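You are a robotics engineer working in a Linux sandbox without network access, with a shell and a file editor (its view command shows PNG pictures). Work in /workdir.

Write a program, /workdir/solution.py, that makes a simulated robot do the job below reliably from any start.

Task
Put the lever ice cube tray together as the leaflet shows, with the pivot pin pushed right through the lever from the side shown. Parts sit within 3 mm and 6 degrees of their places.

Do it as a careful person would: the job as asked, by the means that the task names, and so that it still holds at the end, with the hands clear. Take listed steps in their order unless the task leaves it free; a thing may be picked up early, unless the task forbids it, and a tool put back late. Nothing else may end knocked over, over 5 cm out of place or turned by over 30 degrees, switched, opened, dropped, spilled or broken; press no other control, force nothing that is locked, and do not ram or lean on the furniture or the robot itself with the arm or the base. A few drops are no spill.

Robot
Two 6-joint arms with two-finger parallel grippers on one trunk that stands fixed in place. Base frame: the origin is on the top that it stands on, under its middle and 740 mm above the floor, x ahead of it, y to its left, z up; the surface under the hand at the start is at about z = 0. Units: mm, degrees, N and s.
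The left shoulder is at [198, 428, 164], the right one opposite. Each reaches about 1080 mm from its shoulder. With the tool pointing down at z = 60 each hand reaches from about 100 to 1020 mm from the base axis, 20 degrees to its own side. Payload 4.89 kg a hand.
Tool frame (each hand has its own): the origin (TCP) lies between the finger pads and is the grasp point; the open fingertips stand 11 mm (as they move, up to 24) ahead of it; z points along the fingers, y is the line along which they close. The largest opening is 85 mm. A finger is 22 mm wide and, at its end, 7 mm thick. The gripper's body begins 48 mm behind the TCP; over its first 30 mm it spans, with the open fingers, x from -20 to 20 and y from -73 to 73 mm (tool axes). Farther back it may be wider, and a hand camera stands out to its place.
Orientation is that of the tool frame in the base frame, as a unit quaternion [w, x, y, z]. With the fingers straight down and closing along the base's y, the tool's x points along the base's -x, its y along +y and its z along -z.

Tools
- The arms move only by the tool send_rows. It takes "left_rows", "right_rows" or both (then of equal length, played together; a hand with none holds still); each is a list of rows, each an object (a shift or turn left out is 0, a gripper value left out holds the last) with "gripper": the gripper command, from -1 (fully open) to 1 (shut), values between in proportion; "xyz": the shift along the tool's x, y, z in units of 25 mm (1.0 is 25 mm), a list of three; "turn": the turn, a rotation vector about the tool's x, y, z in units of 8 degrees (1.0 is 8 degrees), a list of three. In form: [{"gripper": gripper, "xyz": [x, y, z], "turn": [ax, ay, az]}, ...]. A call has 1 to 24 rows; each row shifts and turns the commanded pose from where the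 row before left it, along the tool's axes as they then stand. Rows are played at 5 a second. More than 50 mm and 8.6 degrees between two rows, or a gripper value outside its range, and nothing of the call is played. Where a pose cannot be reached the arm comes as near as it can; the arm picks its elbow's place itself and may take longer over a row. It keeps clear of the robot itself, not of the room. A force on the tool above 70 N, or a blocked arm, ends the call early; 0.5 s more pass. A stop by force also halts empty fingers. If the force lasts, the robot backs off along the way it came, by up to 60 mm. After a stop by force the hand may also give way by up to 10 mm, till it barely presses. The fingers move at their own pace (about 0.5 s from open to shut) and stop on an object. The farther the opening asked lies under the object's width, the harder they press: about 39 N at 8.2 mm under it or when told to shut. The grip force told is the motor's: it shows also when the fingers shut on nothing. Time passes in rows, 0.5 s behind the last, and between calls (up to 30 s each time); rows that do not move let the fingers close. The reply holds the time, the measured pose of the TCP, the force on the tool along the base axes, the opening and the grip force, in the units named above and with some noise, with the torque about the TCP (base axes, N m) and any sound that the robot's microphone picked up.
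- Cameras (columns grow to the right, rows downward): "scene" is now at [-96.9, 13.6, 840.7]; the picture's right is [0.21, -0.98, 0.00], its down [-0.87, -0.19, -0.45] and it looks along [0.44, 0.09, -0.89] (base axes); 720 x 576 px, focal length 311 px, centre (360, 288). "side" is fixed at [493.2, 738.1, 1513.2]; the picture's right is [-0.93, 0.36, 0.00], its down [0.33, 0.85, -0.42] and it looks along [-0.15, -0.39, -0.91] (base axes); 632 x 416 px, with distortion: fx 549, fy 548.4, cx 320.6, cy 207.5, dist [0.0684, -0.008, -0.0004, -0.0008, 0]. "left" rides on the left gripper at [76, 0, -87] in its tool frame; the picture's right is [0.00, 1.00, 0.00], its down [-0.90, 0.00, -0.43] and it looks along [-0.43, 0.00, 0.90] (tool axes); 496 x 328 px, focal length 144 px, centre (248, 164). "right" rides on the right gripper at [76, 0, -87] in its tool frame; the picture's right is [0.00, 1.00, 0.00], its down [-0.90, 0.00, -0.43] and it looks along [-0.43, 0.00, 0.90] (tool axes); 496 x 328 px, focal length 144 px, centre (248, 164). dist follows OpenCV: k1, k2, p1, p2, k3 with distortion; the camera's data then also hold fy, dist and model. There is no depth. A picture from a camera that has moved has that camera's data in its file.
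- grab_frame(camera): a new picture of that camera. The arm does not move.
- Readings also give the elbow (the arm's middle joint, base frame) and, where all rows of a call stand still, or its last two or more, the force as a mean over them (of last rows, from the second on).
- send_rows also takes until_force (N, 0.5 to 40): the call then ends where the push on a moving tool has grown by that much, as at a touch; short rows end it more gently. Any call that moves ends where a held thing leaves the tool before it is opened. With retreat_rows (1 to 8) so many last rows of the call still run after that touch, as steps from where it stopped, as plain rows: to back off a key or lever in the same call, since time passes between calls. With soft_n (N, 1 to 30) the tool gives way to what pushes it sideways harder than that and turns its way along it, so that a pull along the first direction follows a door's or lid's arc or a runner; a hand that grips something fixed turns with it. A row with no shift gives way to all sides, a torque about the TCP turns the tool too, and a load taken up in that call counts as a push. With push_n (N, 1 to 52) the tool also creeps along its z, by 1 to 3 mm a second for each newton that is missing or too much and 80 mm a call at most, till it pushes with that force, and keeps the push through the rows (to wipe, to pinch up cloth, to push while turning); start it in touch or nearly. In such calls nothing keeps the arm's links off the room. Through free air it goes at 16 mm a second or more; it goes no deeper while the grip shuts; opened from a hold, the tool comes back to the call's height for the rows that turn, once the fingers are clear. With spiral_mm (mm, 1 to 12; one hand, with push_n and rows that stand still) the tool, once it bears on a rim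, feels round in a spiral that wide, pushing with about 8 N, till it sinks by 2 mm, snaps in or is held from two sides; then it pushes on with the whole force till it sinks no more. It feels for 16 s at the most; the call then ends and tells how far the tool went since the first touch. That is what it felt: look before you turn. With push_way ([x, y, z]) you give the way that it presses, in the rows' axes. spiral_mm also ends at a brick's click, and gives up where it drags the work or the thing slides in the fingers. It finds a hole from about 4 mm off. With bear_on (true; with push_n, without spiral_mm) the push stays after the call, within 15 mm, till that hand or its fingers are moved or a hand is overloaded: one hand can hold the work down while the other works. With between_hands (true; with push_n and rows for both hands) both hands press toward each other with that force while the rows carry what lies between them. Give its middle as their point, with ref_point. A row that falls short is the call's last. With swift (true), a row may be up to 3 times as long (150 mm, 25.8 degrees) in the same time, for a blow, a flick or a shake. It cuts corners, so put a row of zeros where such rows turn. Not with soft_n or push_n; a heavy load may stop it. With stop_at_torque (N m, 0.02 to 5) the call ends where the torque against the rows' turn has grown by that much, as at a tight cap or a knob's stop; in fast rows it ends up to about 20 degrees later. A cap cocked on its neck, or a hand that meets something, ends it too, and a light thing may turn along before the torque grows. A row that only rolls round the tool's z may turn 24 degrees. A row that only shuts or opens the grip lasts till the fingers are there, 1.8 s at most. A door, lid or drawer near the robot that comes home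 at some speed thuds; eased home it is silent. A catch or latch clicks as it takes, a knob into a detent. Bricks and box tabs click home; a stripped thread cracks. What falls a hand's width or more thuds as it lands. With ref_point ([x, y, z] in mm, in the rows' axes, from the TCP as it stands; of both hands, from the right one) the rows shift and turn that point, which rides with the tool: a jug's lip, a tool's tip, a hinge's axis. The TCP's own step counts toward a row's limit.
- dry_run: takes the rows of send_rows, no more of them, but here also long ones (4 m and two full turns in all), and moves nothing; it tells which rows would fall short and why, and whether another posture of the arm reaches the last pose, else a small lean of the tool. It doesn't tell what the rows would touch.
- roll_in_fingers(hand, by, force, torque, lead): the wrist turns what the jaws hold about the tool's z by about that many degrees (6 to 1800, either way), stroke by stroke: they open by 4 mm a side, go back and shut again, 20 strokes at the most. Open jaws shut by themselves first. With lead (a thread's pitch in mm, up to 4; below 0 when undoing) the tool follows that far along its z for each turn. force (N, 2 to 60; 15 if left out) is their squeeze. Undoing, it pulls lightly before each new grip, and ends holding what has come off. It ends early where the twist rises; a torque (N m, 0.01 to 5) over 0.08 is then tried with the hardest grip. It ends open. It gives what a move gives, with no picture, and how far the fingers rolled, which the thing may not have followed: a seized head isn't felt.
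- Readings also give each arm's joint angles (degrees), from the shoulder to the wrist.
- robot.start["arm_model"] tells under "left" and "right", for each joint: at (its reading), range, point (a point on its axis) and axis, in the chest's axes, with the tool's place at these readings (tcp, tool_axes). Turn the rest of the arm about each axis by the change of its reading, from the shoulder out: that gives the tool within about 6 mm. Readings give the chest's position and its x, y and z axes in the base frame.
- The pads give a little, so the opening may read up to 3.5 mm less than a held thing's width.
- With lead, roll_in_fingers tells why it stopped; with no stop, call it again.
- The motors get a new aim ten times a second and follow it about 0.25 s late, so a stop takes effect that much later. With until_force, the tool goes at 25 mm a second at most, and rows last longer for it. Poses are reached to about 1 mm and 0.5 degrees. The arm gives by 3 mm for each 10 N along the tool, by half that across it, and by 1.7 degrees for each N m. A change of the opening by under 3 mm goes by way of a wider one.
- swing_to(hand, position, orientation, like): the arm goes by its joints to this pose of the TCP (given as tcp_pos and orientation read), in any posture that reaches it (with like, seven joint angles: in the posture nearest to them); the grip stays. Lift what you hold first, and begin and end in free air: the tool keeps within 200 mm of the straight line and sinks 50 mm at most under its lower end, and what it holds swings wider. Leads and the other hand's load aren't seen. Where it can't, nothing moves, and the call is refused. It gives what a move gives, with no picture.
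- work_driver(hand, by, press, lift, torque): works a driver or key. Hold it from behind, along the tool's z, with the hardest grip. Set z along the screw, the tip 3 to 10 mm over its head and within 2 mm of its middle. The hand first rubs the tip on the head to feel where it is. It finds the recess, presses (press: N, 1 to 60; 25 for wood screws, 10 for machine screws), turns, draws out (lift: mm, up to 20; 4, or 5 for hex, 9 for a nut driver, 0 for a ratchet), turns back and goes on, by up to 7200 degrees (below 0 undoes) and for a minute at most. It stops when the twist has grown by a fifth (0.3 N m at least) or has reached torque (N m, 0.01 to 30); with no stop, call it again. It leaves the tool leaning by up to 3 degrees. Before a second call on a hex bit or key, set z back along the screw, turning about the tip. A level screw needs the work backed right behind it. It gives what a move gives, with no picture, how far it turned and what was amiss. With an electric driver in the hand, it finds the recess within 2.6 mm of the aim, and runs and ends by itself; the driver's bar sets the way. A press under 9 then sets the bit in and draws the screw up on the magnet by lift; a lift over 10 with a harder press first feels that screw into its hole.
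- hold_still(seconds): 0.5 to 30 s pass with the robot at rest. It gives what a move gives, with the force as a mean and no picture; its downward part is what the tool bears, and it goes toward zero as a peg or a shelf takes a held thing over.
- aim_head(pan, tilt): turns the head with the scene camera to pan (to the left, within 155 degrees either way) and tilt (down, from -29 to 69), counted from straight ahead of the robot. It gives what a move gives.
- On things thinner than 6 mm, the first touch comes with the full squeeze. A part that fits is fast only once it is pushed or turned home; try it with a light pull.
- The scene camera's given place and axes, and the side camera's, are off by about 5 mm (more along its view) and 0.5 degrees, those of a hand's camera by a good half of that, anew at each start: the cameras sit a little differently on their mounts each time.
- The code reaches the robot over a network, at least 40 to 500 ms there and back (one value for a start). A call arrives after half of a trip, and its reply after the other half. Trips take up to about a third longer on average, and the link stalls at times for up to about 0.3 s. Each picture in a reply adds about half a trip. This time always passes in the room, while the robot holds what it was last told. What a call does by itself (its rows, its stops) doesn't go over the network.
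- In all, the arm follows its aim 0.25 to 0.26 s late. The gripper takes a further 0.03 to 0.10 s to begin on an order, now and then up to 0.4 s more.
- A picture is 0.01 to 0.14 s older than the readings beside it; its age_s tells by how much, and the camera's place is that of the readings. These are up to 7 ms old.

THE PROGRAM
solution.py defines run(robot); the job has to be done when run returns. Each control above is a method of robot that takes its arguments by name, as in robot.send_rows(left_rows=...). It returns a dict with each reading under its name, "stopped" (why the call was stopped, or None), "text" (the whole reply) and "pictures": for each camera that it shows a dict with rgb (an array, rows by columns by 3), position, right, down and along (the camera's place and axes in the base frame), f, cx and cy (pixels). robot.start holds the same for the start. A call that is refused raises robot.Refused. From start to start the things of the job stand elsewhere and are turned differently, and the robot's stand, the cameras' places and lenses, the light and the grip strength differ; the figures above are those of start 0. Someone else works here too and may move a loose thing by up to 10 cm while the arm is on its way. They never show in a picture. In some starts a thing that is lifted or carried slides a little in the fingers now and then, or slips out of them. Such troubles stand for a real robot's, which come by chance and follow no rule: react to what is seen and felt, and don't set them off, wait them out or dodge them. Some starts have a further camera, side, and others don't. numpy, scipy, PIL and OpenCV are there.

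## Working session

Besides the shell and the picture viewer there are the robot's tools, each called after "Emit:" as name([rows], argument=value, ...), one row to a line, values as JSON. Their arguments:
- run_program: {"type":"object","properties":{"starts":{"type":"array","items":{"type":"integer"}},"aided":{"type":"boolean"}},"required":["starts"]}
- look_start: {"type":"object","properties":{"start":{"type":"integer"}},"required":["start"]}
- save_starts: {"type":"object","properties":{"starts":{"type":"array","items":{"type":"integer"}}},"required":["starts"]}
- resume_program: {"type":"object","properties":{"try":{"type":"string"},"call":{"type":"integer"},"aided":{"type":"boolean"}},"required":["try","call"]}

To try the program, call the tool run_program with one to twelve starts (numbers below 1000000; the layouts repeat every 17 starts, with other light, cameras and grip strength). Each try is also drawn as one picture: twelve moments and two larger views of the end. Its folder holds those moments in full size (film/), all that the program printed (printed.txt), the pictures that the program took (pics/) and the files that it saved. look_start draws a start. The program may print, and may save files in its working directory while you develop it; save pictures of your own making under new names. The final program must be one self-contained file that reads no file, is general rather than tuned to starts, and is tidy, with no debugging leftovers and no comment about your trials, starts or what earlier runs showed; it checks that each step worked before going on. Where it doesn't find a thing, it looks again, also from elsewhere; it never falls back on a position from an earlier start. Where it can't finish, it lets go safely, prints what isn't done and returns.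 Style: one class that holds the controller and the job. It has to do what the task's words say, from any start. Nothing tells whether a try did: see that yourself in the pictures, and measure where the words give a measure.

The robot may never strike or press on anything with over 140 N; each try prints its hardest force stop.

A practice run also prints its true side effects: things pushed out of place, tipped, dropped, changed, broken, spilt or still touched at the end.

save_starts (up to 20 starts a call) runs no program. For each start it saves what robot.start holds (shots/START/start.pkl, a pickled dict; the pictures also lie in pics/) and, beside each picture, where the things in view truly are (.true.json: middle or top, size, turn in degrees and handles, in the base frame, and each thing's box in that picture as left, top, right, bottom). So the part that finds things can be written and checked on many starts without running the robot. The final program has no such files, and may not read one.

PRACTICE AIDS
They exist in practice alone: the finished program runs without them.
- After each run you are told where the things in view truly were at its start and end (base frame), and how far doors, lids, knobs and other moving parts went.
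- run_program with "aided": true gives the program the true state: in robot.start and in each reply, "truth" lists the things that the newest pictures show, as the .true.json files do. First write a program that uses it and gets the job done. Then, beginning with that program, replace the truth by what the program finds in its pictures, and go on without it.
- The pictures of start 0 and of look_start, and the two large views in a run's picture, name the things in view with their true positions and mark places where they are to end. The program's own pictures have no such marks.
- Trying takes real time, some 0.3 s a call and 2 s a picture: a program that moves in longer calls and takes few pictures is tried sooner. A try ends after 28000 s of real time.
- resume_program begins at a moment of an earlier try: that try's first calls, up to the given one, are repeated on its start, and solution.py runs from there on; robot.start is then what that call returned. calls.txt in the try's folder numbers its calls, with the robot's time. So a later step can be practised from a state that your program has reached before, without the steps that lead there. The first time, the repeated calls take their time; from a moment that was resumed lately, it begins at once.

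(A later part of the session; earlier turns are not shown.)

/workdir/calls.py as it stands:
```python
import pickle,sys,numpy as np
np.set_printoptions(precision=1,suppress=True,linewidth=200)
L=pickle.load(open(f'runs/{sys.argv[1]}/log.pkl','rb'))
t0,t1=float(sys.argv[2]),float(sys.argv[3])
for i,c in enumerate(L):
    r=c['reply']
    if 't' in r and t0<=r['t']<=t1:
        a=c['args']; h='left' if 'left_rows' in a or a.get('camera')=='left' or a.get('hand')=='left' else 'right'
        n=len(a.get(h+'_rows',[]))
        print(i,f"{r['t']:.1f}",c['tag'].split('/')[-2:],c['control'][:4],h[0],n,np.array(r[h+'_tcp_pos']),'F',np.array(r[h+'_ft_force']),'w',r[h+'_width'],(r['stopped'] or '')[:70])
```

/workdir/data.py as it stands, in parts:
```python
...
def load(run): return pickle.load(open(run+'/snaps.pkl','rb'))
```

View /workdir/v/a.png

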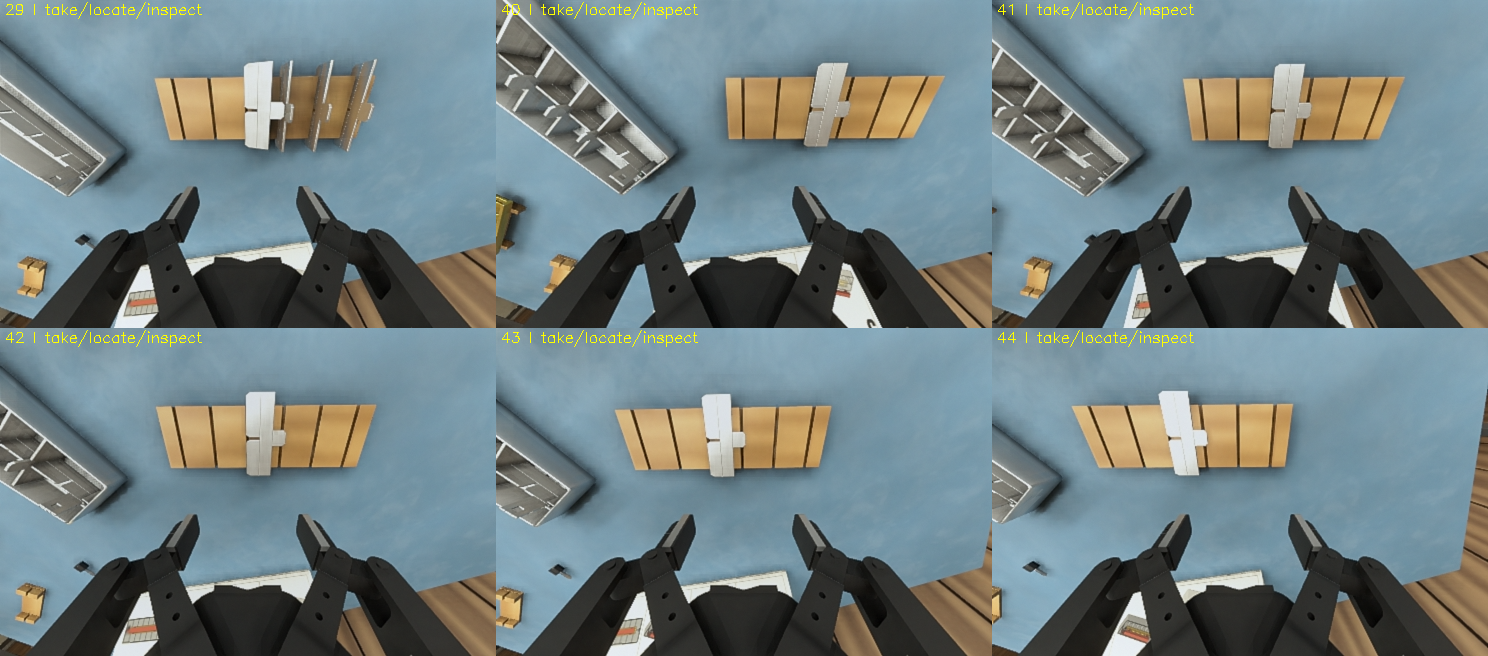

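Emit:
run_program(starts=[10,11,12,13,14,15,16,4], aided=true)

```text
start 10: the program ran to its end; ended at 545 s after 345 calls; force stops 0; side effects: none; picture: runs/016_start10/film.png
truly, at the start (base frame, mm): ice cube pan middle [171.0, 146.0, 19.0], turned -174.0 degrees; slotted spine middle [404.0, -266.0, 36.0], turned -65.0 degrees; divider middle [390.0, 505.0, 29.0], turned -119.0 degrees; divider middle [370.0, 468.0, 29.0], turned -119.0 degrees; divider middle [349.0, 431.0, 29.0], turned -119.0 degrees; divider middle [329.0, 395.0, 29.0], turned -119.0 degrees; divider middle [308.0, 358.0, 29.0], turned -119.0 degrees; divider middle [288.0, 321.0, 29.0], turned -119.0 degrees; link rail middle [240.0, -194.0, 18.0], turned -72.0 degrees; lever middle [120.0, -164.0, 10.0], turned -94.0 degrees; pivot pin middle [391.0, -25.0, 7.0], turned -93.0 degrees; leaflet middle [653.0, 151.0, 133.0], turned -107.0 degrees; rail rest middle [240.0, -194.0, 6.0], turned -72.0 degrees; spine stand middle [404.0, -266.0, 8.0], turned -65.0 degrees
truly, at the end (base frame, mm): ice cube pan middle [173.0, 146.0, 19.0], turned -174.0 degrees; slotted spine middle [173.0, 146.0, 35.0], turned 6.0 degrees; divider middle [257.0, 156.0, 28.0], turned -174.0 degrees; divider middle [223.0, 152.0, 28.0], turned -173.0 degrees; divider middle [190.0, 148.0, 28.0], turned -173.0 degrees; divider middle [156.0, 144.0, 28.0], turned -173.0 degrees; divider middle [122.0, 140.0, 28.0], turned -174.0 degrees; divider middle [88.0, 136.0, 28.0], turned -173.0 degrees; link rail middle [173.0, 147.0, 42.0], turned 6.0 degrees; lever middle [188.0, 148.0, 57.0], turned 7.0 degrees; pivot pin middle [280.0, 155.0, 58.0], turned 5.0 degrees
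['The tray is assembled.\n']

start 11: the program ran to its end; ended at 601 s after 360 calls; force stops 0; side effects: none; picture: runs/016_start11/film.png
truly, at the start (base frame, mm): ice cube pan middle [196.0, -126.0, 19.0], turned -72.0 degrees; slotted spine middle [486.0, -425.0, 36.0], turned -94.0 degrees; divider middle [452.0, 298.0, 29.0], turned -119.0 degrees; divider middle [432.0, 261.0, 29.0], turned -119.0 degrees; divider middle [412.0, 224.0, 29.0], turned -119.0 degrees; divider middle [391.0, 188.0, 29.0], turned -119.0 degrees; divider middle [371.0, 151.0, 29.0], turned -119.0 degrees; divider middle [351.0, 114.0, 29.0], turned -119.0 degrees; link rail middle [384.0, -355.0, 18.0], turned -101.0 degrees; lever middle [260.0, -394.0, 10.0], turned -74.0 degrees; pivot pin middle [457.0, -126.0, 7.0], turned -89.0 degrees; leaflet middle [670.0, -233.0, 133.0], turned -103.0 degrees; divider stand middle [402.0, 206.0, 9.0], turned -119.0 degrees; spine stand middle [486.0, -425.0, 8.0], turned -94.0 degrees; rail rest middle [384.0, -355.0, 6.0], turned -101.0 degrees
truly, at the end (base frame, mm): ice cube pan middle [196.0, -127.0, 19.0], turned -72.0 degrees; slotted spine middle [196.0, -127.0, 35.0], turned 108.0 degrees; divider middle [169.0, -46.0, 28.0], turned 108.0 degrees; divider middle [180.0, -79.0, 28.0], turned 108.0 degrees; divider middle [190.0, -111.0, 28.0], turned 108.0 degrees; divider middle [201.0, -143.0, 28.0], turned 108.0 degrees; divider middle [211.0, -176.0, 28.0], turned -72.0 degrees; divider middle [222.0, -208.0, 28.0], turned -72.0 degrees; link rail middle [196.0, -128.0, 42.0], turned -72.0 degrees; lever middle [191.0, -113.0, 57.0], turned 108.0 degrees; pivot pin middle [167.0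, -23.0, 58.0], turned 110.0 degrees
['The tray is assembled.\n']

start 12: the program ran to its end; ended at 573 s after 391 calls; force stops 0; side effects: none; picture: runs/016_start12/film.png
truly, at the start (base frame, mm): ice cube pan middle [224.0, 4.0, 19.0], turned -89.0 degrees; slotted spine middle [398.0, -301.0, 36.0], turned -72.0 degrees; divider middle [241.0, 434.0, 29.0], turned -80.0 degrees; divider middle [248.0, 393.0, 29.0], turned -80.0 degrees; divider middle [255.0, 351.0, 29.0], turned -80.0 degrees; divider middle [262.0, 310.0, 29.0], turned -80.0 degrees; divider middle [269.0, 269.0, 29.0], turned -80.0 degrees; divider middle [276.0, 227.0, 29.0], turned -80.0 degrees; link rail middle [218.0, -297.0, 18.0], turned -112.0 degrees; lever middle [-8.0, -258.0, 10.0], turned -22.0 degrees; pivot pin middle [323.0, -17.0, 7.0], turned -100.0 degrees; leaflet middle [591.0, -6.0, 133.0], turned -88.0 degrees; spine stand middle [398.0, -301.0, 8.0], turned -72.0 degrees
truly, at the end (base frame, mm): ice cube pan middle [224.0, 5.0, 19.0], turned -89.0 degrees; slotted spine middle [223.0, 5.0, 35.0], turned -89.0 degrees; divider middle [225.0, -80.0, 28.0], turned -89.0 degrees; divider middle [225.0, -46.0, 28.0], turned 91.0 degrees; divider middle [224.0, -12.0, 28.0], turned -89.0 degrees; divider middle [223.0, 22.0, 28.0], turned -89.0 degrees; divider middle [222.0, 56.0, 28.0], turned -89.0 degrees; divider middle [222.0, 90.0, 28.0], turned -89.0 degrees; link rail middle [223.0, 6.0, 42.0], turned -89.0 degrees; lever middle [224.0, -10.0, 57.0], turned -89.0 degrees; pivot pin middle [220.0, -103.0, 57.0], turned -90.0 degrees
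['The tray is assembled.\n']

start 13: the program ran to its end; ended at 519 s after 393 calls; force stops 0; side effects: none; picture: runs/016_start13/film.png
truly, at the start (base frame, mm): ice cube pan middle [253.0, -10.0, 19.0], turned 60.0 degrees; slotted spine middle [455.0, -297.0, 36.0], turned -89.0 degrees; divider middle [226.0, 437.0, 29.0], turned -65.0 degrees; divider middle [244.0, 399.0, 29.0], turned -65.0 degrees; divider middle [263.0, 361.0, 29.0], turned -65.0 degrees; divider middle [281.0, 323.0, 29.0], turned -65.0 degrees; divider middle [299.0, 285.0, 29.0], turned -65.0 degrees; divider middle [317.0, 247.0, 29.0], turned -65.0 degrees; link rail middle [383.0, -278.0, 18.0], turned -96.0 degrees; lever middle [163.0, -261.0, 10.0], turned -21.0 degrees; pivot pin middle [447.0, -91.0, 7.0], turned -62.0 degrees; leaflet middle [651.0, -7.0, 133.0], turned -104.0 degrees; divider stand middle [272.0, 342.0, 9.0], turned -65.0 degrees; spine stand middle [455.0, -297.0, 8.0], turned -89.0 degrees; rail rest middle [383.0, -278.0, 6.0], turned -96.0 degrees
truly, at the end (base frame, mm): ice cube pan middle [252.0, -9.0, 19.0], turned 60.0 degrees; slotted spine middle [252.0, -9.0, 35.0], turned -120.0 degrees; divider middle [210.0, -83.0, 28.0], turned 61.0 degrees; divider middle [227.0, -54.0, 28.0], turned 60.0 degrees; divider middle [244.0, -24.0, 28.0], turned -120.0 degrees; divider middle [261.0, 5.0, 28.0], turned -120.0 degrees; divider middle [278.0, 35.0, 28.0], turned -120.0 degrees; divider middle [295.0, 65.0, 28.0], turned -119.0 degrees; link rail middle [253.0, -9.0, 42.0], turned -120.0 degrees; lever middle [245.0, -21.0, 57.0], turned -120.0 degrees; pivot pin middle [166.0, -78.0, 24.0], turned -115.0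 degrees
['The tray is assembled.\n']

start 14: the program ran to its end; ended at 621 s after 362 calls; force stops 0; side effects: none; picture: runs/016_start14/film.png
truly, at the start (base frame, mm): ice cube pan middle [251.0, 18.0, 19.0], turned -98.0 degrees; slotted spine middle [332.0, -325.0, 36.0], turned -102.0 degrees; divider middle [266.0, 460.0, 29.0], turned -62.0 degrees; divider middle [285.0, 423.0, 29.0], turned -62.0 degrees; divider middle [304.0, 386.0, 29.0], turned -62.0 degrees; divider middle [324.0, 348.0, 29.0], turned -62.0 degrees; divider middle [343.0, 311.0, 29.0], turned -62.0 degrees; divider middle [363.0, 274.0, 29.0], turned -62.0 degrees; link rail middle [235.0, -284.0, 18.0], turned -96.0 degrees; lever middle [47.0, -212.0, 10.0], turned 32.0 degrees; pivot pin middle [391.0, 19.0, 7.0], turned -102.0 degrees; leaflet middle [587.0, 122.0, 133.0], turned -76.0 degrees; divider stand middle [314.0, 367.0, 9.0], turned -62.0 degrees
truly, at the end (base frame, mm): ice cube pan middle [249.0, 18.0, 19.0], turned -99.0 degrees; slotted spine middle [248.0, 18.0, 35.0], turned -99.0 degrees; divider middle [235.0, -66.0, 28.0], turned -99.0 degrees; divider middle [240.0, -33.0, 28.0], turned -99.0 degrees; divider middle [246.0, 1.0, 28.0], turned -99.0 degrees; divider middle [251.0, 35.0, 28.0], turned -99.0 degrees; divider middle [256.0, 68.0, 28.0], turned -99.0 degrees; divider middle [262.0, 102.0, 28.0], turned -99.0 degrees; link rail middle [248.0, 19.0, 42.0], turned -99.0 degrees; lever middle [247.0, 3.0, 57.0], turned -99.0 degrees; pivot pin middle [226.0, -87.0, 57.0], turned -101.0 degrees
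['The tray is assembled.\n']

start 15: the program ran to its end; ended at 913 s after 417 calls; force stops 0; side effects: none; picture: runs/016_start15/film.png
truly, at the start (base frame, mm): ice cube pan middle [195.0, 63.0, 19.0], turned 9.0 degrees; slotted spine middle [384.0, -104.0, 36.0], turned -95.0 degrees; divider middle [365.0, 552.0, 29.0], turned -110.0 degrees; divider middle [351.0, 513.0, 29.0], turned -110.0 degrees; divider middle [336.0, 473.0, 29.0], turned -110.0 degrees; divider middle [322.0, 434.0, 29.0], turned -110.0 degrees; divider middle [308.0, 395.0, 29.0], turned -110.0 degrees; divider middle [293.0, 355.0, 29.0], turned -110.0 degrees; link rail middle [261.0, -131.0, 18.0], turned -73.0 degrees; lever middle [50.0, -151.0, 10.0], turned 37.0 degrees; pivot pin middle [364.0, 171.0, 7.0], turned -65.0 degrees; leaflet middle [574.0, 222.0, 133.0], turned -74.0 degrees; divider stand middle [329.0, 454.0, 9.0], turned -110.0 degrees; spine stand middle [384.0, -104.0, 8.0], turned -95.0 degrees; rail rest middle [261.0, -131.0, 6.0], turned -73.0 degrees
truly, at the end (base frame, mm): ice cube pan middle [193.0, 65.0, 19.0], turned 8.0 degrees; slotted spine middle [193.0, 64.0, 35.0], turned 8.0 degrees; divider middle [278.0, 77.0, 28.0], turned -172.0 degrees; divider middle [244.0, 72.0, 28.0], turned -171.0 degrees; divider middle [210.0, 67.0, 28.0], turned -172.0 degrees; divider middle [177.0, 62.0, 28.0], turned -172.0 degrees; divider middle [143.0, 57.0, 28.0], turned -172.0 degrees; divider middle [109.0, 52.0, 28.0], turned 8.0 degrees; link rail middle [192.0, 64.0, 42.0], turned 8.0 degrees; lever middle [208.0, 67.0, 57.0], turned 8.0 degrees; pivot pin middle [301.0, 76.0, 58.0], turned 7.0 degrees
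['The tray is assembled.\n']

start 16: the program ran to its end; ended at 649 s after 394 calls; force stops 0; side effects: none; picture: runs/016_start16/film.png
truly, at the start (base frame, mm): ice cube pan middle [280.0, -67.0, 19.0], turned -169.0 degrees; slotted spine middle [457.0, -397.0, 36.0], turned -86.0 degrees; divider middle [293.0, 268.0, 29.0], turned -75.0 degrees; divider middle [305.0, 227.0, 29.0], turned -75.0 degrees; divider middle [316.0, 187.0, 29.0], turned -75.0 degrees; divider middle [327.0, 146.0, 29.0], turned -75.0 degrees; divider middle [338.0, 106.0, 29.0], turned -75.0 degrees; divider middle [349.0, 65.0, 29.0], turned -75.0 degrees; link rail middle [375.0, -356.0, 18.0], turned -93.0 degrees; lever middle [228.0, -357.0, 10.0], turned -71.0 degrees; pivot pin middle [313.0, -244.0, 7.0], turned -93.0 degrees; leaflet middle [669.0, -121.0, 133.0], turned -87.0 degrees; spine stand middle [457.0, -397.0, 8.0], turned -86.0 degrees; rail rest middle [375.0, -356.0, 6.0], turned -93.0 degrees; divider stand middle [321.0, 167.0, 9.0], turned -75.0 degrees
truly, at the end (base frame, mm): ice cube pan middle [277.0, -59.0, 19.0], turned -166.0 degrees; slotted spine middle [276.0, -59.0, 35.0], turned 14.0 degrees; divider middle [359.0, -38.0, 28.0], turned -166.0 degrees; divider middle [326.0, -46.0, 28.0], turned -166.0 degrees; divider middle [293.0, -55.0, 28.0], turned -166.0 degrees; divider middle [260.0, -63.0, 28.0], turned -166.0 degrees; divider middle [227.0, -72.0, 28.0], turned -166.0 degrees; divider middle [194.0, -80.0, 28.0], turned -165.0 degrees; link rail middle [276.0, -60.0, 42.0], turned 14.0 degrees; lever middle [291.0, -56.0, 57.0], turned 15.0 degrees; pivot pin middle [382.0, -37.0, 57.0],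 turned 13.0 degrees
['The tray is assembled.\n']

start 4: the program ran to its end; ended at 496 s after 344 calls; force stops 0; side effects: none; picture: runs/016_start4/film.png
truly, at the start (base frame, mm): ice cube pan middle [241.0, -33.0, 19.0], turned 107.0 degrees; slotted spine middle [467.0, -288.0, 36.0], turned -90.0 degrees; divider middle [312.0, 356.0, 29.0], turned -116.0 degrees; divider middle [293.0, 319.0, 29.0], turned -116.0 degrees; divider middle [275.0, 281.0, 29.0], turned -116.0 degrees; divider middle [256.0, 243.0, 29.0], turned -116.0 degrees; divider middle [237.0, 205.0, 29.0], turned -116.0 degrees; divider middle [219.0, 168.0, 29.0], turned -116.0 degrees; link rail middle [384.0, -313.0, 18.0], turned -88.0 degrees; lever middle [303.0, -335.0, 10.0], turned -81.0 degrees; pivot pin middle [286.0, -198.0, 7.0], turned -95.0 degrees; leaflet middle [662.0, -72.0, 133.0], turned -95.0 degrees; spine stand middle [467.0, -288.0, 8.0], turned -90.0 degrees; rail rest middle [384.0, -313.0, 6.0], turned -88.0 degrees; divider stand middle [265.0, 262.0, 9.0], turned -116.0 degrees
truly, at the end (base frame, mm): ice cube pan middle [241.0, -33.0, 19.0], turned 107.0 degrees; slotted spine middle [241.0, -33.0, 35.0], turned -73.0 degrees; divider middle [266.0, -115.0, 28.0], turned 106.0 degrees; divider middle [256.0, -82.0, 28.0], turned 107.0 degrees; divider middle [246.0, -50.0, 28.0], turned 107.0 degrees; divider middle [236.0, -17.0, 28.0], turned -73.0 degrees; divider middle [227.0, 15.0, 28.0], turned -73.0 degrees; divider middle [217.0, 48.0, 28.0], turned -73.0 degrees; link rail middle [242.0, -32.0, 42.0], turned -73.0 degrees; lever middle [247.0, -48.0, 57.0], turned -73.0 degrees; pivot pin middle [269.0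, -138.0, 58.0], turned -75.0 degrees
['The tray is assembled.\n']
```

```bash
cd /workdir && grep -H END runs/016*/log.txt | cut -c6-; echo; tail -32 runs/016_start13/log.txt
```

```text
016_start10/log.txt: 545  END [('spine', [0.0, 0.0, 16.0], 0, 0), ('rail', [0.1, 1.0, 23.0], 0, 0), ('lever', [15.1, 0.3, 38.0], 1, 0), ('pin', [107.3, -3.2, 39.0], -1, 96)]
016_start11/log.txt: 601  END [('spine', [0.0, 0.0, 16.0], 0, 0), ('rail', [-1.0, 0.3, 23.0], 0, 0), ('lever', [14.9, 0.4, 38.0], 0, 0), ('pin', [107.9, -4.4, 39.0], 2, 96)]
016_start12/log.txt: 573  END [('spine', [-0.0, -1.0, 16.0], 0, 0), ('rail', [-1.0, -1.0, 23.0], 0, 0), ('lever', [15.0, -0.4, 38.0], 0, 0), ('pin', [107.9, -6.6, 38.0], -1, 96)]
016_start13/log.txt: 518  END [('spine', [0.0, 0.0, 16.0], 0, 1), ('rail', [-0.5, 0.9, 23.0], 0, 0), ('lever', [13.9, -0.2, 38.0], 0, 0), ('pin', [102.4, -40.8, 5.0], 5, 180)]
016_start14/log.txt: 620  END [('spine', [0.2, -1.0, 16.0], 0, 0), ('rail', [-0.8, -1.1, 23.0], 0, 0), ('lever', [15.1, 0.5, 38.0], 0, 0), ('pin', [107.3, -5.7, 38.0], -2, 96)]
016_start15/log.txt: 912  END [('spine', [-0.1, -1.0, 16.0], 0, 0), ('rail', [-1.1, -0.8, 23.0], 0, 0), ('lever', [15.1, -0.2, 38.0], 0, 0), ('pin', [108.5, -4.5, 39.0], -1, 96)]
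016_start16/log.txt: 649  END [('spine', [-1.0, 0.3, 16.0], 0, 0), ('rail', [-1.2, -0.7, 23.0], 0, 0), ('lever', [14.3, -0.6, 38.0], 1, 0), ('pin', [107.2, -5.2, 38.0], -1, 96)]
016_start4/log.txt: 496  END [('spine', [0.0, 0.0, 16.0], 0, 0), ('rail', [-0.7, 1.2, 23.0], 0, 0), ('lever', [16.1, 1.3, 38.0], 0, 0), ('pin', [108.6, -4.1, 39.0], -2, 96)]

 405     align pan 0.81 err [ 0.1 -0.5  0. ] 0.4 tilt 0 #31
 414  lower_in rail True off [-0.3 -0.3 -0.2] F [ 0.1 -0.8 -0.1] w 29.7
 424   feel -0.8
 424  seated rail True
 424     go FAIL right [ 204.6 -272.   102.3] -20
 424     go FAIL right [ 145.4 -331.8  102.3] -110
 426    align lever 0.59 err [0.8 0.5 0. ] -0.0 tilt 0 #32
 441   pick right lever True grip [34.8 -0.  26.6] x [ 0.9 -0.  -0.3] w 21.7
 445     align pan 0.86 err [-0.1 -0.4  0. ] 0.4 tilt 0 #33
 447   approach True [-2.  0.]
 457  lower_in lever True off [ 2.1  0.6 -1. ] F [0.3 0.5 1.5] w 21.7
 467   feel -0.1
 467  seated lever True
 470    align pin 0.75 err [0.1 0.2 0. ] 0.7 tilt 90 #34
 479   pick right pin True grip [-15.6   0.   25. ] x [-1.  0. -0.] w 14.9
 482     align pan 0.89 err [-0.5 -0.1  0. ] 0.4 tilt 0 #35
 484   approach True [-32.   0.]
 488    align pan 0.75 err [ 0.3 -0.4  0. ] 0.4 tilt 0 #36
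 488   pivot_place [ 199.4 -102.4    0. ]
 490    align pan 0.73 err [-0.1 -0.2  0. ] 0.3 tilt 0 #37
 490   pivot_place [ 198.9 -102.6    0. ]
 492    align pan 0.75 err [-0.3 -0.2  0. ] 0.4 tilt 0 #38
 492   pivot_place [ 198.9 -102.8    0. ]
 494  push_in pin True off [-1.6  0.   0.4] F [ 0.8  0.4 -0.8] w 14.9
 498    align pan 0.83 err [-0.1 -0.3  0. ] 0.5 tilt 0 #39
 498    align pin 0.60 err [ 0.3 -0.3  2.5] -1.0 tilt 95 #39
 498   offset_in_tray pin (array([ 1. , -0.3]), np.float64(-0.4))
 498  seated pin True
 508   pick right lever True grip [-4.6  0.  26.4] x [ 1. -0. -0.] w 21.9
The tray is assembled.
 518  END [('spine', [0.0, 0.0, 16.0], 0, 1), ('rail', [-0.5, 0.9, 23.0], 0, 0), ('lever', [13.9, -0.2, 38.0], 0, 0), ('pin', [102.4, -40.8, 5.0], 5, 180)]
 518  cpu 25.612626534
```

```bash
cd /workdir && grep -v -E "align pan|feel|seated divider True|lower_in divider True" runs/016_start11/log.txt | cut -c1-220
```

```text
  34   search leaflet 0.60 err [1.  6.6 2.1] -1.0 tilt 0
  34   search pan 0.88 err [ 2.5 -1.7  0. ] -0.1 tilt 0
  34   search spine stand 0.78 
  34   search divider stand 0.59 
  34   search rail 0.58 err [4.4 0.4 0. ] 1.4 tilt 0
  34   search lever 0.68 err [ 3.  -2.4  0. ] 179.9 tilt 0
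  34   search pin 0.70 err [ 2.4 -2.1  0. ] 5.5 tilt 90
  34  seek ['leaflet', 'pan', 'spine stand', 'divider stand', 'rail', 'lever', 'pin']
  65    fit cal 0.94 5 err [-0.4 -0.2  0. ] -0.2 tilt 0
  70    align spine 0.93 err [-0.4 -0.3  0.3] 0.3 tilt 0 #10
  87   pick right spine True grip [ 6.9  0.  26.6] x [-1.  0. -0.] w 2.3
 104  lower_in spine True off [-0.1 -1.  -0.4] F [ 0.4 -0.9 -0.8] w 2.3
 125  seated spine True
 164    fit cal 0.89 5 err [-0.6  0.4  0. ] -0.3 tilt 0
 167    align divider 0.98 err [ 0.3 -0.2  0.3] 0.2 tilt 0 #18
 178   pick left divider True grip [ 0.1 -0.  51.5] x [ 1. -0. -0.] w 2.3
 206    align divider 0.97 err [0.4 0.1 0.3] 0.3 tilt 0 #20
 216   pick left divider True grip [-0.7  0.  50. ] x [ 1. -0. -0.] w 2.3
 245    align divider 0.96 err [-0.1  0.6  0.3] 0.2 tilt 0 #22
 258   pick left divider True grip [ 0.2  0.  51.8] x [-1.  0. -0.] w 2.5
 263      INHAND divider [-0.9 -0.1 -2.3] tilt 0
 288    align divider 0.94 err [-0.4  0.4  0.3] 0.3 tilt 0 #24
 298   pick left divider True grip [-0.2  0.  51.2] x [-1.  0. -0.] w 2.4
 330    align divider 0.96 err [0.  0.3 0.3] 0.2 tilt 0 #26
 340   pick left divider True grip [ 0.6  0.  51.1] x [-1.  0. -0.] w 2.5
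 371    align divider 0.98 err [-0.6  0.6  0.3] 0.2 tilt 0 #28
 384    STOP take/pick stopped in row 8 (left hand): the held thing left the tool; the commanded pose is now the measured one None
 386   pick left divider False grip [-19.8   0.   44. ] x [-1.  0. -0.] w 26.7
 388    align divider 0.96 err [-1.4  0.7  0.3] 0.1 tilt 0 #29
 399   pick left divider True grip [-20.8   0.   44.3] x [-1.  0. -0.] w 2.5
 440    align rail 0.73 err [-0.4  0.2  0. ] 0.4 tilt 0 #31
 450   pick right rail True grip [ 0.5  0.  16.8] x [-1.  0. -0.] w 29.9
 454     search pan 0.48 err [83.8 -1.6  0. ] -1.1 tilt 0
 463  lower_in rail True off [ 0.6  0.2 -0.3] F [ 0.8  0.4 -1.2] w 29.8
 476  seated rail True
 484    align lever 0.73 err [0.9 0.1 0. ] -0.3 tilt 0 #33
 484   go FAIL right [ 269.6 -427.7   59. ] -74
 484   go FAIL right [ 269.6 -427.7   99. ] -74
 484   go FAIL right [ 262.5 -402.5   59. ] -74
 484   go FAIL right [ 262.5 -402.5   99. ] -74
 503   pick right lever True grip [38.1  0.  28.1] x [-0.9  0.   0.5] w 22.0
 510      INHAND lever [-1.2  0.1 -3.9] tilt 36
 513   approach True [-2.  0.]
 523  lower_in lever True off [-0.3 -0.2 -2.5] F [-0.1  1.   1. ] w 22.0
 534  seated lever True
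 538    align pin 0.86 err [ 0.4 -0.6  0. ] 0.0 tilt 90 #35
 548   pick right pin True grip [-16.    0.   24.4] x [-1.  0. -0.] w 14.9
 559   approach True [-32.   0.]
 563   pivot_place [162.9 -25.    0. ]
 566   pivot_place [162.6 -25.4   0. ]
 568   pivot_place [162.5 -24.7   0. ]
 571  push_in pin True off [-1.5  0.7 -0.5] F [ 0.3 -1.2 -1. ] w 14.9
 576    align pin 0.77 err [-0.4 -0.3  2.5] -0.8 tilt 95 #40
 576   offset_in_tray pin (array([ 0.1, -0.2]), np.float64(-0.7))
 576  seated pin True
 589   pick right lever True grip [-4.4  0.  25.7] x [-1.  0. -0.] w 22.1
The tray is assembled.
 601  END [('spine', [0.0, 0.0, 16.0], 0, 0), ('rail', [-1.0, 0.3, 23.0], 0, 0), ('lever', [14.9, 0.4, 38.0], 0, 0), ('pin', [107.9, -4.4, 39.0], 2, 96)]
 601  cpu 24.58273244
```

```bash
cd /workdir && grep -v -E "align pan|feel|seated divider True|lower_in divider True" runs/016_start15/log.txt | cut -c1-220
```

```text
  39   search leaflet 0.64 
  39   search pan 0.65 err [5.1 4.3 0. ] 1.3 tilt 0
  39   search spine stand 0.75 err [-3.1  0.3  0. ] 0.3 tilt 0
  39   search divider stand 0.57 
  39   search rail 0.38 err [-2.6  3.2  0. ] 0.6 tilt 0
  39   search lever 0.52 err [7.3 1.4 0. ] -0.4 tilt 0
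  39   search pin 0.62 err [3.6 3.1 0. ] 6.0 tilt 90
  92   search leaflet 0.66 err [ 0.1 -1.2  0.2] -0.0 tilt 0
  92   search pan 0.72 err [4.8 1.9 0. ] 0.4 tilt 0
  92   search spine stand 0.77 err [-3.1  0.3  0. ] 0.3 tilt 0
  92   search divider stand 0.54 
  92   search rail 0.41 err [-7.3  4.   0. ] 0.0 tilt 0
  92   search lever 0.53 err [ 0.1 -0.7  0. ] 0.2 tilt 0
  92   search pin 0.66 err [3.6 0.1 0. ] -7.1 tilt 90
 105   go FAIL left [400. 480. 330.] -150
 120   go FAIL right [ 400. -480.  330.] 150
 128   search leaflet 0.65 
 128   search pan 0.74 err [2.5 2.2 0. ] 0.4 tilt 0
 128   search spine stand 0.74 err [-1.4 -0.3  0. ] 0.3 tilt 0
 128   search divider stand 0.53 
 128   search rail 0.44 err [0.3 2.3 0. ] 0.0 tilt 0
 128   search lever 0.54 err [-1.5 -2.   0. ] 0.5 tilt 0
 128   search pin 0.65 err [2.7 0.6 0. ] -6.2 tilt 90
 128  seek ['leaflet', 'pan', 'spine stand', 'divider stand', 'rail', 'lever', 'pin']
 163    fit cal 0.90 5 err [-0.4  0.   0. ] -0.2 tilt 0
 167    align spine 0.88 err [-0.4 -0.3  0.3] -0.5 tilt 0 #16
 180   pick right spine True grip [ 6.4  0.  28. ] x [ 1. -0. -0.] w 2.6
 180      go FAIL right [168.5  59.  157.6] -171
 200  lower_in spine True off [-0.5 -1.6 -0.3] F [-0.4  0.7 -0.6] w 2.6
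 212    go FAIL right [ 95.5  47.9 101.8] -171
 212    go FAIL right [ 95.5  47.9 101.8] 9
 212    go FAIL right [ 89.4  47.  103.8] -171
 228  seated spine True
 276    fit cal 0.92 5 err [-0.6  0.4  0. ] -0.3 tilt 0
 280    align divider 0.96 err [0.6 0.  0.3] 0.0 tilt 0 #24
 286     go FAIL right [347.5 335.2 116.7] -20
 286     go FAIL right [267.5 283.  116.7] -110
 286     go FAIL right [319.7 426.6 116.7] 70
 286     go FAIL right [239.7 374.4 116.7] 160
 286     go FAIL right [347.5 335.2 166.7] -20
 286     go FAIL right [267.5 283.  166.7] -110
 286     go FAIL right [319.7 426.6 166.7] 70
 286     go FAIL right [239.7 374.4 166.7] 160
 299    align divider 0.95 err [ 0.2 -0.1  0.3] 0.1 tilt 0 #25
 321   pick right divider False grip [-15.4   0.   52.4] x [ 0.8 -0.   0.6] w 26.7
 344    align divider 0.96 err [-0.  -0.4  0.3] 0.4 tilt 0 #26
 349     go FAIL right [346.9 335.4 116.7] -20
 349     go FAIL right [267.2 282.7 116.7] -110
 349     go FAIL right [318.5 426.6 116.7] 70
 349     go FAIL right [238.8 373.9 116.7] 160
 349     go FAIL right [346.9 335.4 166.7] -20
 349     go FAIL right [267.2 282.7 166.7] -110
 349     go FAIL right [318.5 426.6 166.7] 70
 349     go FAIL right [238.8 373.9 166.7] 160
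 363    align divider 0.96 err [-0.3 -0.2  0.3] 0.4 tilt 0 #27
 378   pick right divider True grip [-15.   0.  52.] x [ 0.8 -0.   0.6] w 2.4
 404    go FAIL right [110.4  51.2 101.8] 99
 404    go FAIL right [110.4  51.2 101.8] -81
 404    go FAIL right [109.5  57.3 103.8] 99
 445    align divider 0.96 err [0.1 0.1 0.3] -0.0 tilt 0 #29
 458   pick left divider True grip [-0.8  0.  51.4] x [ 1. -0. -0.] w 2.4
 464      INHAND divider [-0.1 -0.4 -3.1] tilt 0
 507    align divider 0.96 err [-0.1 -0.1  0.3] 0.0 tilt 0 #31
 522   pick left divider True grip [-1.3  0.  51.1] x [ 1. -0. -0.] w 2.7
 554    align divider 0.93 err [-0.2  0.6  0.3] -0.2 tilt 0 #33
 567   pick left divider True grip [ 0.4 -0.  50.5] x [ 1. -0. -0.] w 2.3
 602    align divider 0.94 err [-0.1 -0.5  0.3] -0.0 tilt 0 #35
 614   pick left divider True grip [ 0.1 -0.  52.2] x [ 1. -0. -0.] w 2.1
 622      INHAND divider [-0.1  0.  -4.2] tilt 0
 651    align divider 0.93 err [-0.5  0.4  0.3] -0.0 tilt 0 #37
 667   pick left divider True grip [-20.4  -0.   43.6] x [ 1. -0. -0.] w 2.3
 676      INHAND divider [-0.2 -0.2 -1.6] tilt 2
 713    align rail 0.80 err [-0.4 -0.4  0. ] -0.4 tilt 0 #39
 724   pick right rail True grip [ 0.7  0.  16.8] x [-1.  0. -0.] w 29.9
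 728     search pan 0.45 err [53.3  2.6  0. ] 1.4 tilt 0
 737  lower_in rail True off [-0.3  0.6 -0.2] F [ 1.2 -0.5 -0.2] w 29.9
 749  seated rail True
 749     go FAIL right [  22.1 -174.9  102.4] -142
 749     go FAIL right [  3.5 -92.9 102.4] 128
 769    align lever 0.53 err [0.6 0.1 0. ] 0.3 tilt 0 #41
 786     go FAIL left [  22.5 -171.9  102.4] -143
 786     go FAIL left [  4.1 -89.8 102.3] 127
 797    align lever 0.62 err [0.6 0.  0. ] 0.7 tilt 0 #42
 797   go FAIL left [  74.3 -132.2   59. ] 38
 814   pick left lever True grip [30.5  0.  26.9] x [-1.   0.   0.2] w 22.1
 819     search pan 0.58 err [1.6 0.3 0. ] -0.5 tilt 0
 822   approach True [-2.  0.]
 833  lower_in lever True off [-1.1  0.1 -0.6] F [-1.5 -0.2  1.7] w 22.1
 843  seated lever True
 846    align pin 0.74 err [-0.4  0.   0. ] 0.5 tilt 90 #44
 857   pick left pin True grip [-17.    0.   25.4] x [-1.  0. -0.] w 14.9
 865   approach True [-32.   0.]
 871   pivot_place [300.4  80.3   0. ]
 874   pivot_place [299.7  80.4   0. ]
 877   pivot_place [300.3  80.6   0. ]
 880  push_in pin True off [-1.8 -0.1  0.3] F [ 0.3  0.  -0.2] w 14.9
 885    align pin 0.84 err [-0.5 -0.4  3.5] 0.8 tilt 96 #49
 885   offset_in_tray pin (array([1.1, 0.2]), np.float64(-0.4))
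 885  seated pin True
 899   pick left lever True grip [-3.5  0.  26. ] x [-1.  0. -0.] w 21.9
The tray is assembled.
 912  END [('spine', [-0.1, -1.0, 16.0], 0, 0), ('rail', [-1.1, -0.8, 23.0], 0, 0), ('lever', [15.1, -0.2, 38.0], 0, 0), ('pin', [108.5, -4.5, 39.0], -1, 96)]
 912  cpu 113.592815338
```

```bash
cd /workdir && cat > pintrace.py <<'P'
import pickle,sys,glob,numpy as np
np.set_printoptions(precision=1,suppress=True,linewidth=200)
for run in sorted(glob.glob(f'runs/{sys.argv[1]}*')):
    try: L=pickle.load(open(run+'/log.pkl','rb'))
    except Exception: continue
    out=[]; last=None; on=False
    for c in L:
        r=c['reply']; T={t['name']:t for t in r.get('truth') or []}
        if 'push_in' in c['tag']: on=True
        if on and 'pivot pin' in T and 'lever' in T and c['control']=='grab_frame':
            lv=T['lever']; a=np.radians(lv['yaw']); R=np.array([[np.cos(a),np.sin(a),0],[-np.sin(a),np.cos(a),0],[0,0,1]])
            d=R@(np.array(T['pivot pin']['centre'])-lv['centre'])
            out.append(f"{r['t']:.0f}:{d} {T['pivot pin']['tilt']}")
    print(run,' | '.join(out[-2:]))
P
python pintrace.py 015; python pintrace.py 016; ls runs/016_start13 runs/016_start13/film; python calls.py 016_start13 492 520; grep -h -A3 "END" runs/015*/log.txt | head
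```

```text
runs/016_start13:
calls.txt
film
film.png
log.pkl
log.txt
pics
printed.txt
snaps.pkl
solution.py

runs/016_start13/film:
00_0s.png
01_29s.png
02_57s.png
03_85s.png
04_108s.png
05_137s.png
06_174s.png
07_217s.png
08_268s.png
09_357s.png
10_445s.png
11_519s.png
262 492.1 ['push_in'] send r 5 [173.8 -87.9  74.9] F [-1.6  0.   2.5] w 14.9 
264 493.9 ['push_in'] send r 5 [180.2 -92.9  75.1] F [-0.5  0.7  0.8] w 14.9 
265 494.8 ['release'] send r 1 [180.1 -93.   74.9] F [ 0.   0.5 -0.3] w 23.1 
266 496.2 ['release'] send r 4 [179.7 -93.3 106.9] F [0.3 0.7 0. ] w 23.1 
267 497.6 ['inspect', 'go'] send r 4 [ 255.9 -138.3  130.4] F [-0.5  0.4  0.2] w 85.3 
269 501.2 ['take', 'go'] send r 13 [247.1 -15.7 104.4] F [ 0.5 -0.2  1. ] w 46.5 
270 502.6 ['take', 'settle'] send r 4 [246.  -20.3 105.6] F [-0.6  0.4  0.2] w 46.5 
271 503.9 ['take', 'settle'] send r 4 [246.3 -19.  106.3] F [ 0.8  0.6 -0.3] w 46.5 
272 505.9 ['take', 'pick'] send r 7 [246.6 -18.6  73.1] F [ 0.4 -0.2  0. ] w 46.5 
273 507.3 ['take', 'pick'] send r 1 [246.7 -18.6  73.4] F [ 0.7 -0.4  0. ] w 21.9 
274 508.3 ['take', 'pick'] send r 2 [246.7 -18.6  73.4] F [-0.1 -0.9  0.4] w 21.9 
275 509.4 [''] send r 3 [248.5 -15.6  73.7] F [ 0.7 -0.1  0.2] w 21.9 
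276 510.4 ['release'] send r 1 [248.5 -15.6  73.6] F [0.3 0.6 0.9] w 30.1 
277 511.8 ['release'] send r 4 [248.6 -16.8 106.3] F [-0.1  0.   0.1] w 30.1 
278 517.3 ['park', 'go'] send r 24 [ 322.9 -752.1  305. ] F [ 0.3 -0.8 -0.1] w 30.1 
279 518.4 ['park', 'go'] send r 3 [ 261.  -789.7  318.9] F [ 0.4 -0.6 -0.8] w 30.1 Traceback (most recent call last):
  File "/workdir/pintrace.py", line 13, in <module>
    out.append(f"{r['t']:.0f}:{d} {T['pivot pin']['tilt']}")
                  ~^^^^^
KeyError: 't'
Traceback (most recent call last):
  File "/workdir/pintrace.py", line 13, in <module>
    out.append(f"{r['t']:.0f}:{d} {T['pivot pin']['tilt']}")
                  ~^^^^^
KeyError: 't'
```

View /workdir/runs/016_start13/film.png

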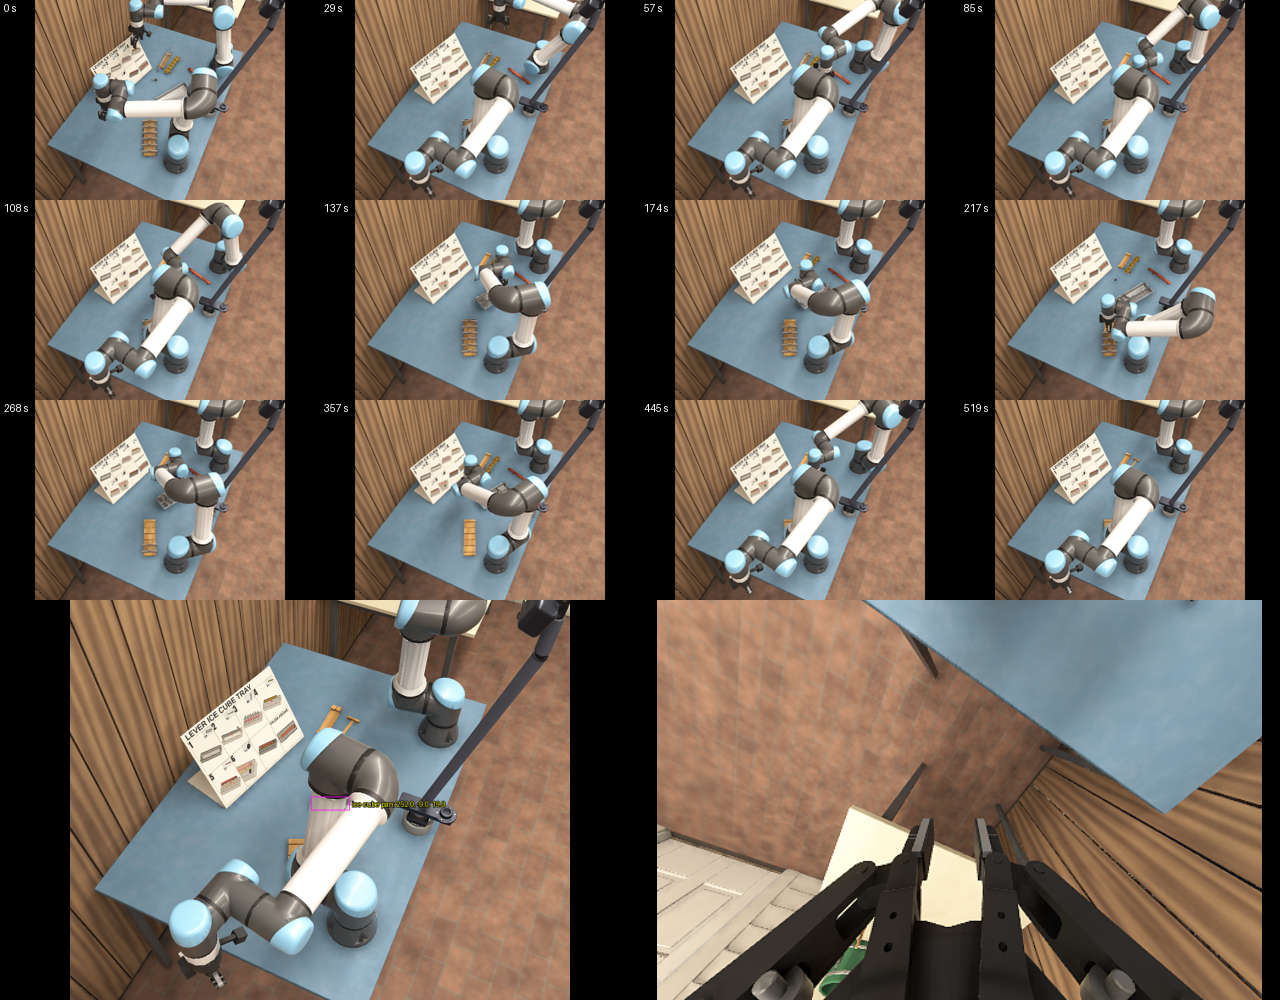

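```bash
cd /workdir && cat > pintrace.py <<'P'
import pickle,sys,glob,numpy as np
np.set_printoptions(precision=1,suppress=True,linewidth=200)
for run in sorted(glob.glob(f'runs/{sys.argv[1]}*')):
    try: L=pickle.load(open(run+'/log.pkl','rb'))
    except Exception: continue
    out=[]; last=None; on=False; t=0
    for c in L:
        r=c['reply']; T={t['name']:t for t in r.get('truth') or []}; t=r.get('t',t)
        if 'push_in' in c['tag']: on=True
        if on and 'pivot pin' in T and 'lever' in T:
            lv=T['lever']; a=np.radians(lv['yaw']); R=np.array([[np.cos(a),np.sin(a),0],[-np.sin(a),np.cos(a),0],[0,0,1]])
            d=R@(np.array(T['pivot pin']['centre'])-lv['centre'])
            out.append(f"{t:.0f}{c['control'][0]}:{d[1]:.1f}/{T['pivot pin']['tilt']}")
    print(run,' '.join(out[-int(sys.argv[2]):]))
P
python pintrace.py 015 8; python pintrace.py 016 18
```

```text
runs/015_start0 460g:-11.5/90 462s:-4.0/90 463s:-4.4/96 464s:-4.4/96 466s:-4.4/96 466g:-4.4/96 472s:-4.4/96 473s:-4.4/96
runs/015_start1 673g:-12.1/89 676s:-3.1/89 677s:-3.9/95 678s:-3.9/95 680s:-3.9/95 680g:-3.9/95 686s:-3.9/95 688s:-3.9/95
runs/015_start10 
runs/015_start11 
runs/015_start2 474g:-11.2/90 476s:-3.1/90 477s:-4.1/95 479s:-4.1/95 480s:-4.1/95 480g:-4.1/95 486s:-4.1/95 488s:-4.1/95
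runs/015_start3 497g:-13.5/90 499s:-5.2/90 500s:-5.2/95 502s:-5.2/95 503s:-5.2/95 503g:-5.2/95 511s:-5.2/95 512s:-5.2/95
runs/015_start4 506s:-8.2/95 509s:-8.2/95 510s:-5.1/95 512s:-5.1/95 513s:-5.1/95 515s:-5.1/95 515g:-5.1/95 521s:-5.1/95
runs/015_start5 517g:-11.1/90 519s:-3.5/90 520s:-3.5/95 521s:-3.5/95 523s:-3.5/95 523g:-3.5/95 529s:-3.5/95 531s:-3.5/95
runs/015_start6 502g:-11.2/89 504s:-2.2/89 505s:-3.2/96 506s:-3.2/96 508s:-3.2/96 508g:-3.2/96 516s:-3.2/96 518s:-3.2/96
runs/015_start7 460g:-12.6/90 462s:-4.6/90 463s:-4.6/95 464s:-4.6/95 466s:-4.6/95 466g:-4.6/95 472s:-4.6/95 474s:-4.6/95
runs/015_start8 470s:-12.3/90 470g:-12.3/90 472s:-2.2/90 473s:-3.2/96 474s:-3.2/96 476s:-3.2/96 476g:-3.2/96 481s:-3.2/96
runs/015_start9 555s:-12.1/90 555g:-12.1/90 557s:-2.6/90 558s:-3.9/96 559s:-3.9/96 561s:-3.9/96 561g:-3.9/96 566s:-3.9/96
runs/016_start10 506s:-4.1/95 507s:-4.1/95 509s:-4.1/95 509g:-4.1/95 517s:-4.1/95 520s:-4.1/95 526s:-4.1/95 527s:-4.1/95 528s:-4.1/95 530s:-4.1/95 532s:-4.1/95 533s:-4.1/95 534s:-4.1/95 535s:-4.4/95 536s:-4.3/96 537s:-4.3/96 543s:-4.3/96 545s:-4.3/96
runs/016_start11 568s:-10.1/90 568g:-10.1/90 571s:-2.8/90 572s:-3.7/95 574s:-3.7/95 576s:-3.7/95 576g:-3.7/95 580s:-3.7/95 582s:-3.7/95 584s:-3.7/95 586s:-3.7/95 588s:-4.7/95 589s:-4.7/95 590s:-5.0/95 592s:-5.0/96 594s:-5.0/96 600s:-5.0/96 601s:-5.0/96
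runs/016_start12 545g:-20.6/90 547s:-11.6/90 547g:-11.6/90 548s:-4.6/90 549s:-4.6/95 550s:-4.6/95 552s:-4.6/95 552g:-4.6/95 556s:-4.6/95 557s:-4.6/95 559s:-4.6/95 560s:-5.6/96 561s:-5.6/96 562s:-5.6/96 564s:-5.6/96 565s:-5.6/96 572s:-5.6/96 573s:-5.6/96
runs/016_start13 492s:-11.6/90 492g:-11.6/90 494s:-3.1/90 495s:-4.4/95 496s:-4.4/95 498s:-4.4/95 498g:-4.4/95 501s:-4.4/95 503s:-4.4/95 504s:-4.4/95 506s:-4.4/95 507s:-40.0/180 508s:-40.0/180 509s:-40.3/180 510s:-39.9/180 512s:-39.9/180 517s:-39.9/180 518s:-39.9/180
runs/016_start14 587g:-20.0/90 590s:-11.8/90 590g:-11.8/90 592s:-2.6/90 593s:-4.5/95 595s:-3.1/95 597s:-3.1/95 597g:-3.1/95 601s:-3.1/95 603s:-3.1/95 605s:-3.1/95 607s:-6.8/95 608s:-6.8/95 609s:-6.7/95 611s:-6.7/96 613s:-6.7/96 619s:-6.7/96 620s:-6.7/96
runs/016_start15 877s:-12.6/90 877g:-12.6/90 880s:-4.5/90 881s:-4.4/96 883s:-4.4/96 885s:-4.4/96 885g:-4.4/96 890s:-4.4/96 892s:-4.4/96 894s:-4.4/96 896s:-4.4/96 898s:-2.9/96 899s:-2.9/96 901s:-3.9/96 902s:-4.0/96 904s:-4.0/96 911s:-4.0/96 912s:-4.0/96
runs/016_start16 615g:-20.5/90 618s:-13.4/90 618g:-13.4/90 620s:-3.0/90 622s:-4.0/95 623s:-4.0/95 625s:-4.0/95 625g:-4.0/95 630s:-4.0/95 632s:-4.0/95 633s:-4.0/95 635s:-4.0/95 637s:-4.9/95 638s:-4.9/95 640s:-5.2/95 641s:-5.2/96 642s:-5.2/96 649s:-5.2/96
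runs/016_start4 469s:-10.7/89 469g:-10.7/89 471s:-5.3/89 472s:-5.3/95 473s:-5.3/95 475s:-5.3/95 475g:-5.3/95 479s:-5.3/95 480s:-5.3/95 481s:-5.3/95 483s:-5.3/95 485s:-5.3/96 486s:-5.3/96 487s:-4.0/96 488s:-5.3/96 490s:-5.3/96 495s:-5.3/96 496s:-5.3/96
```

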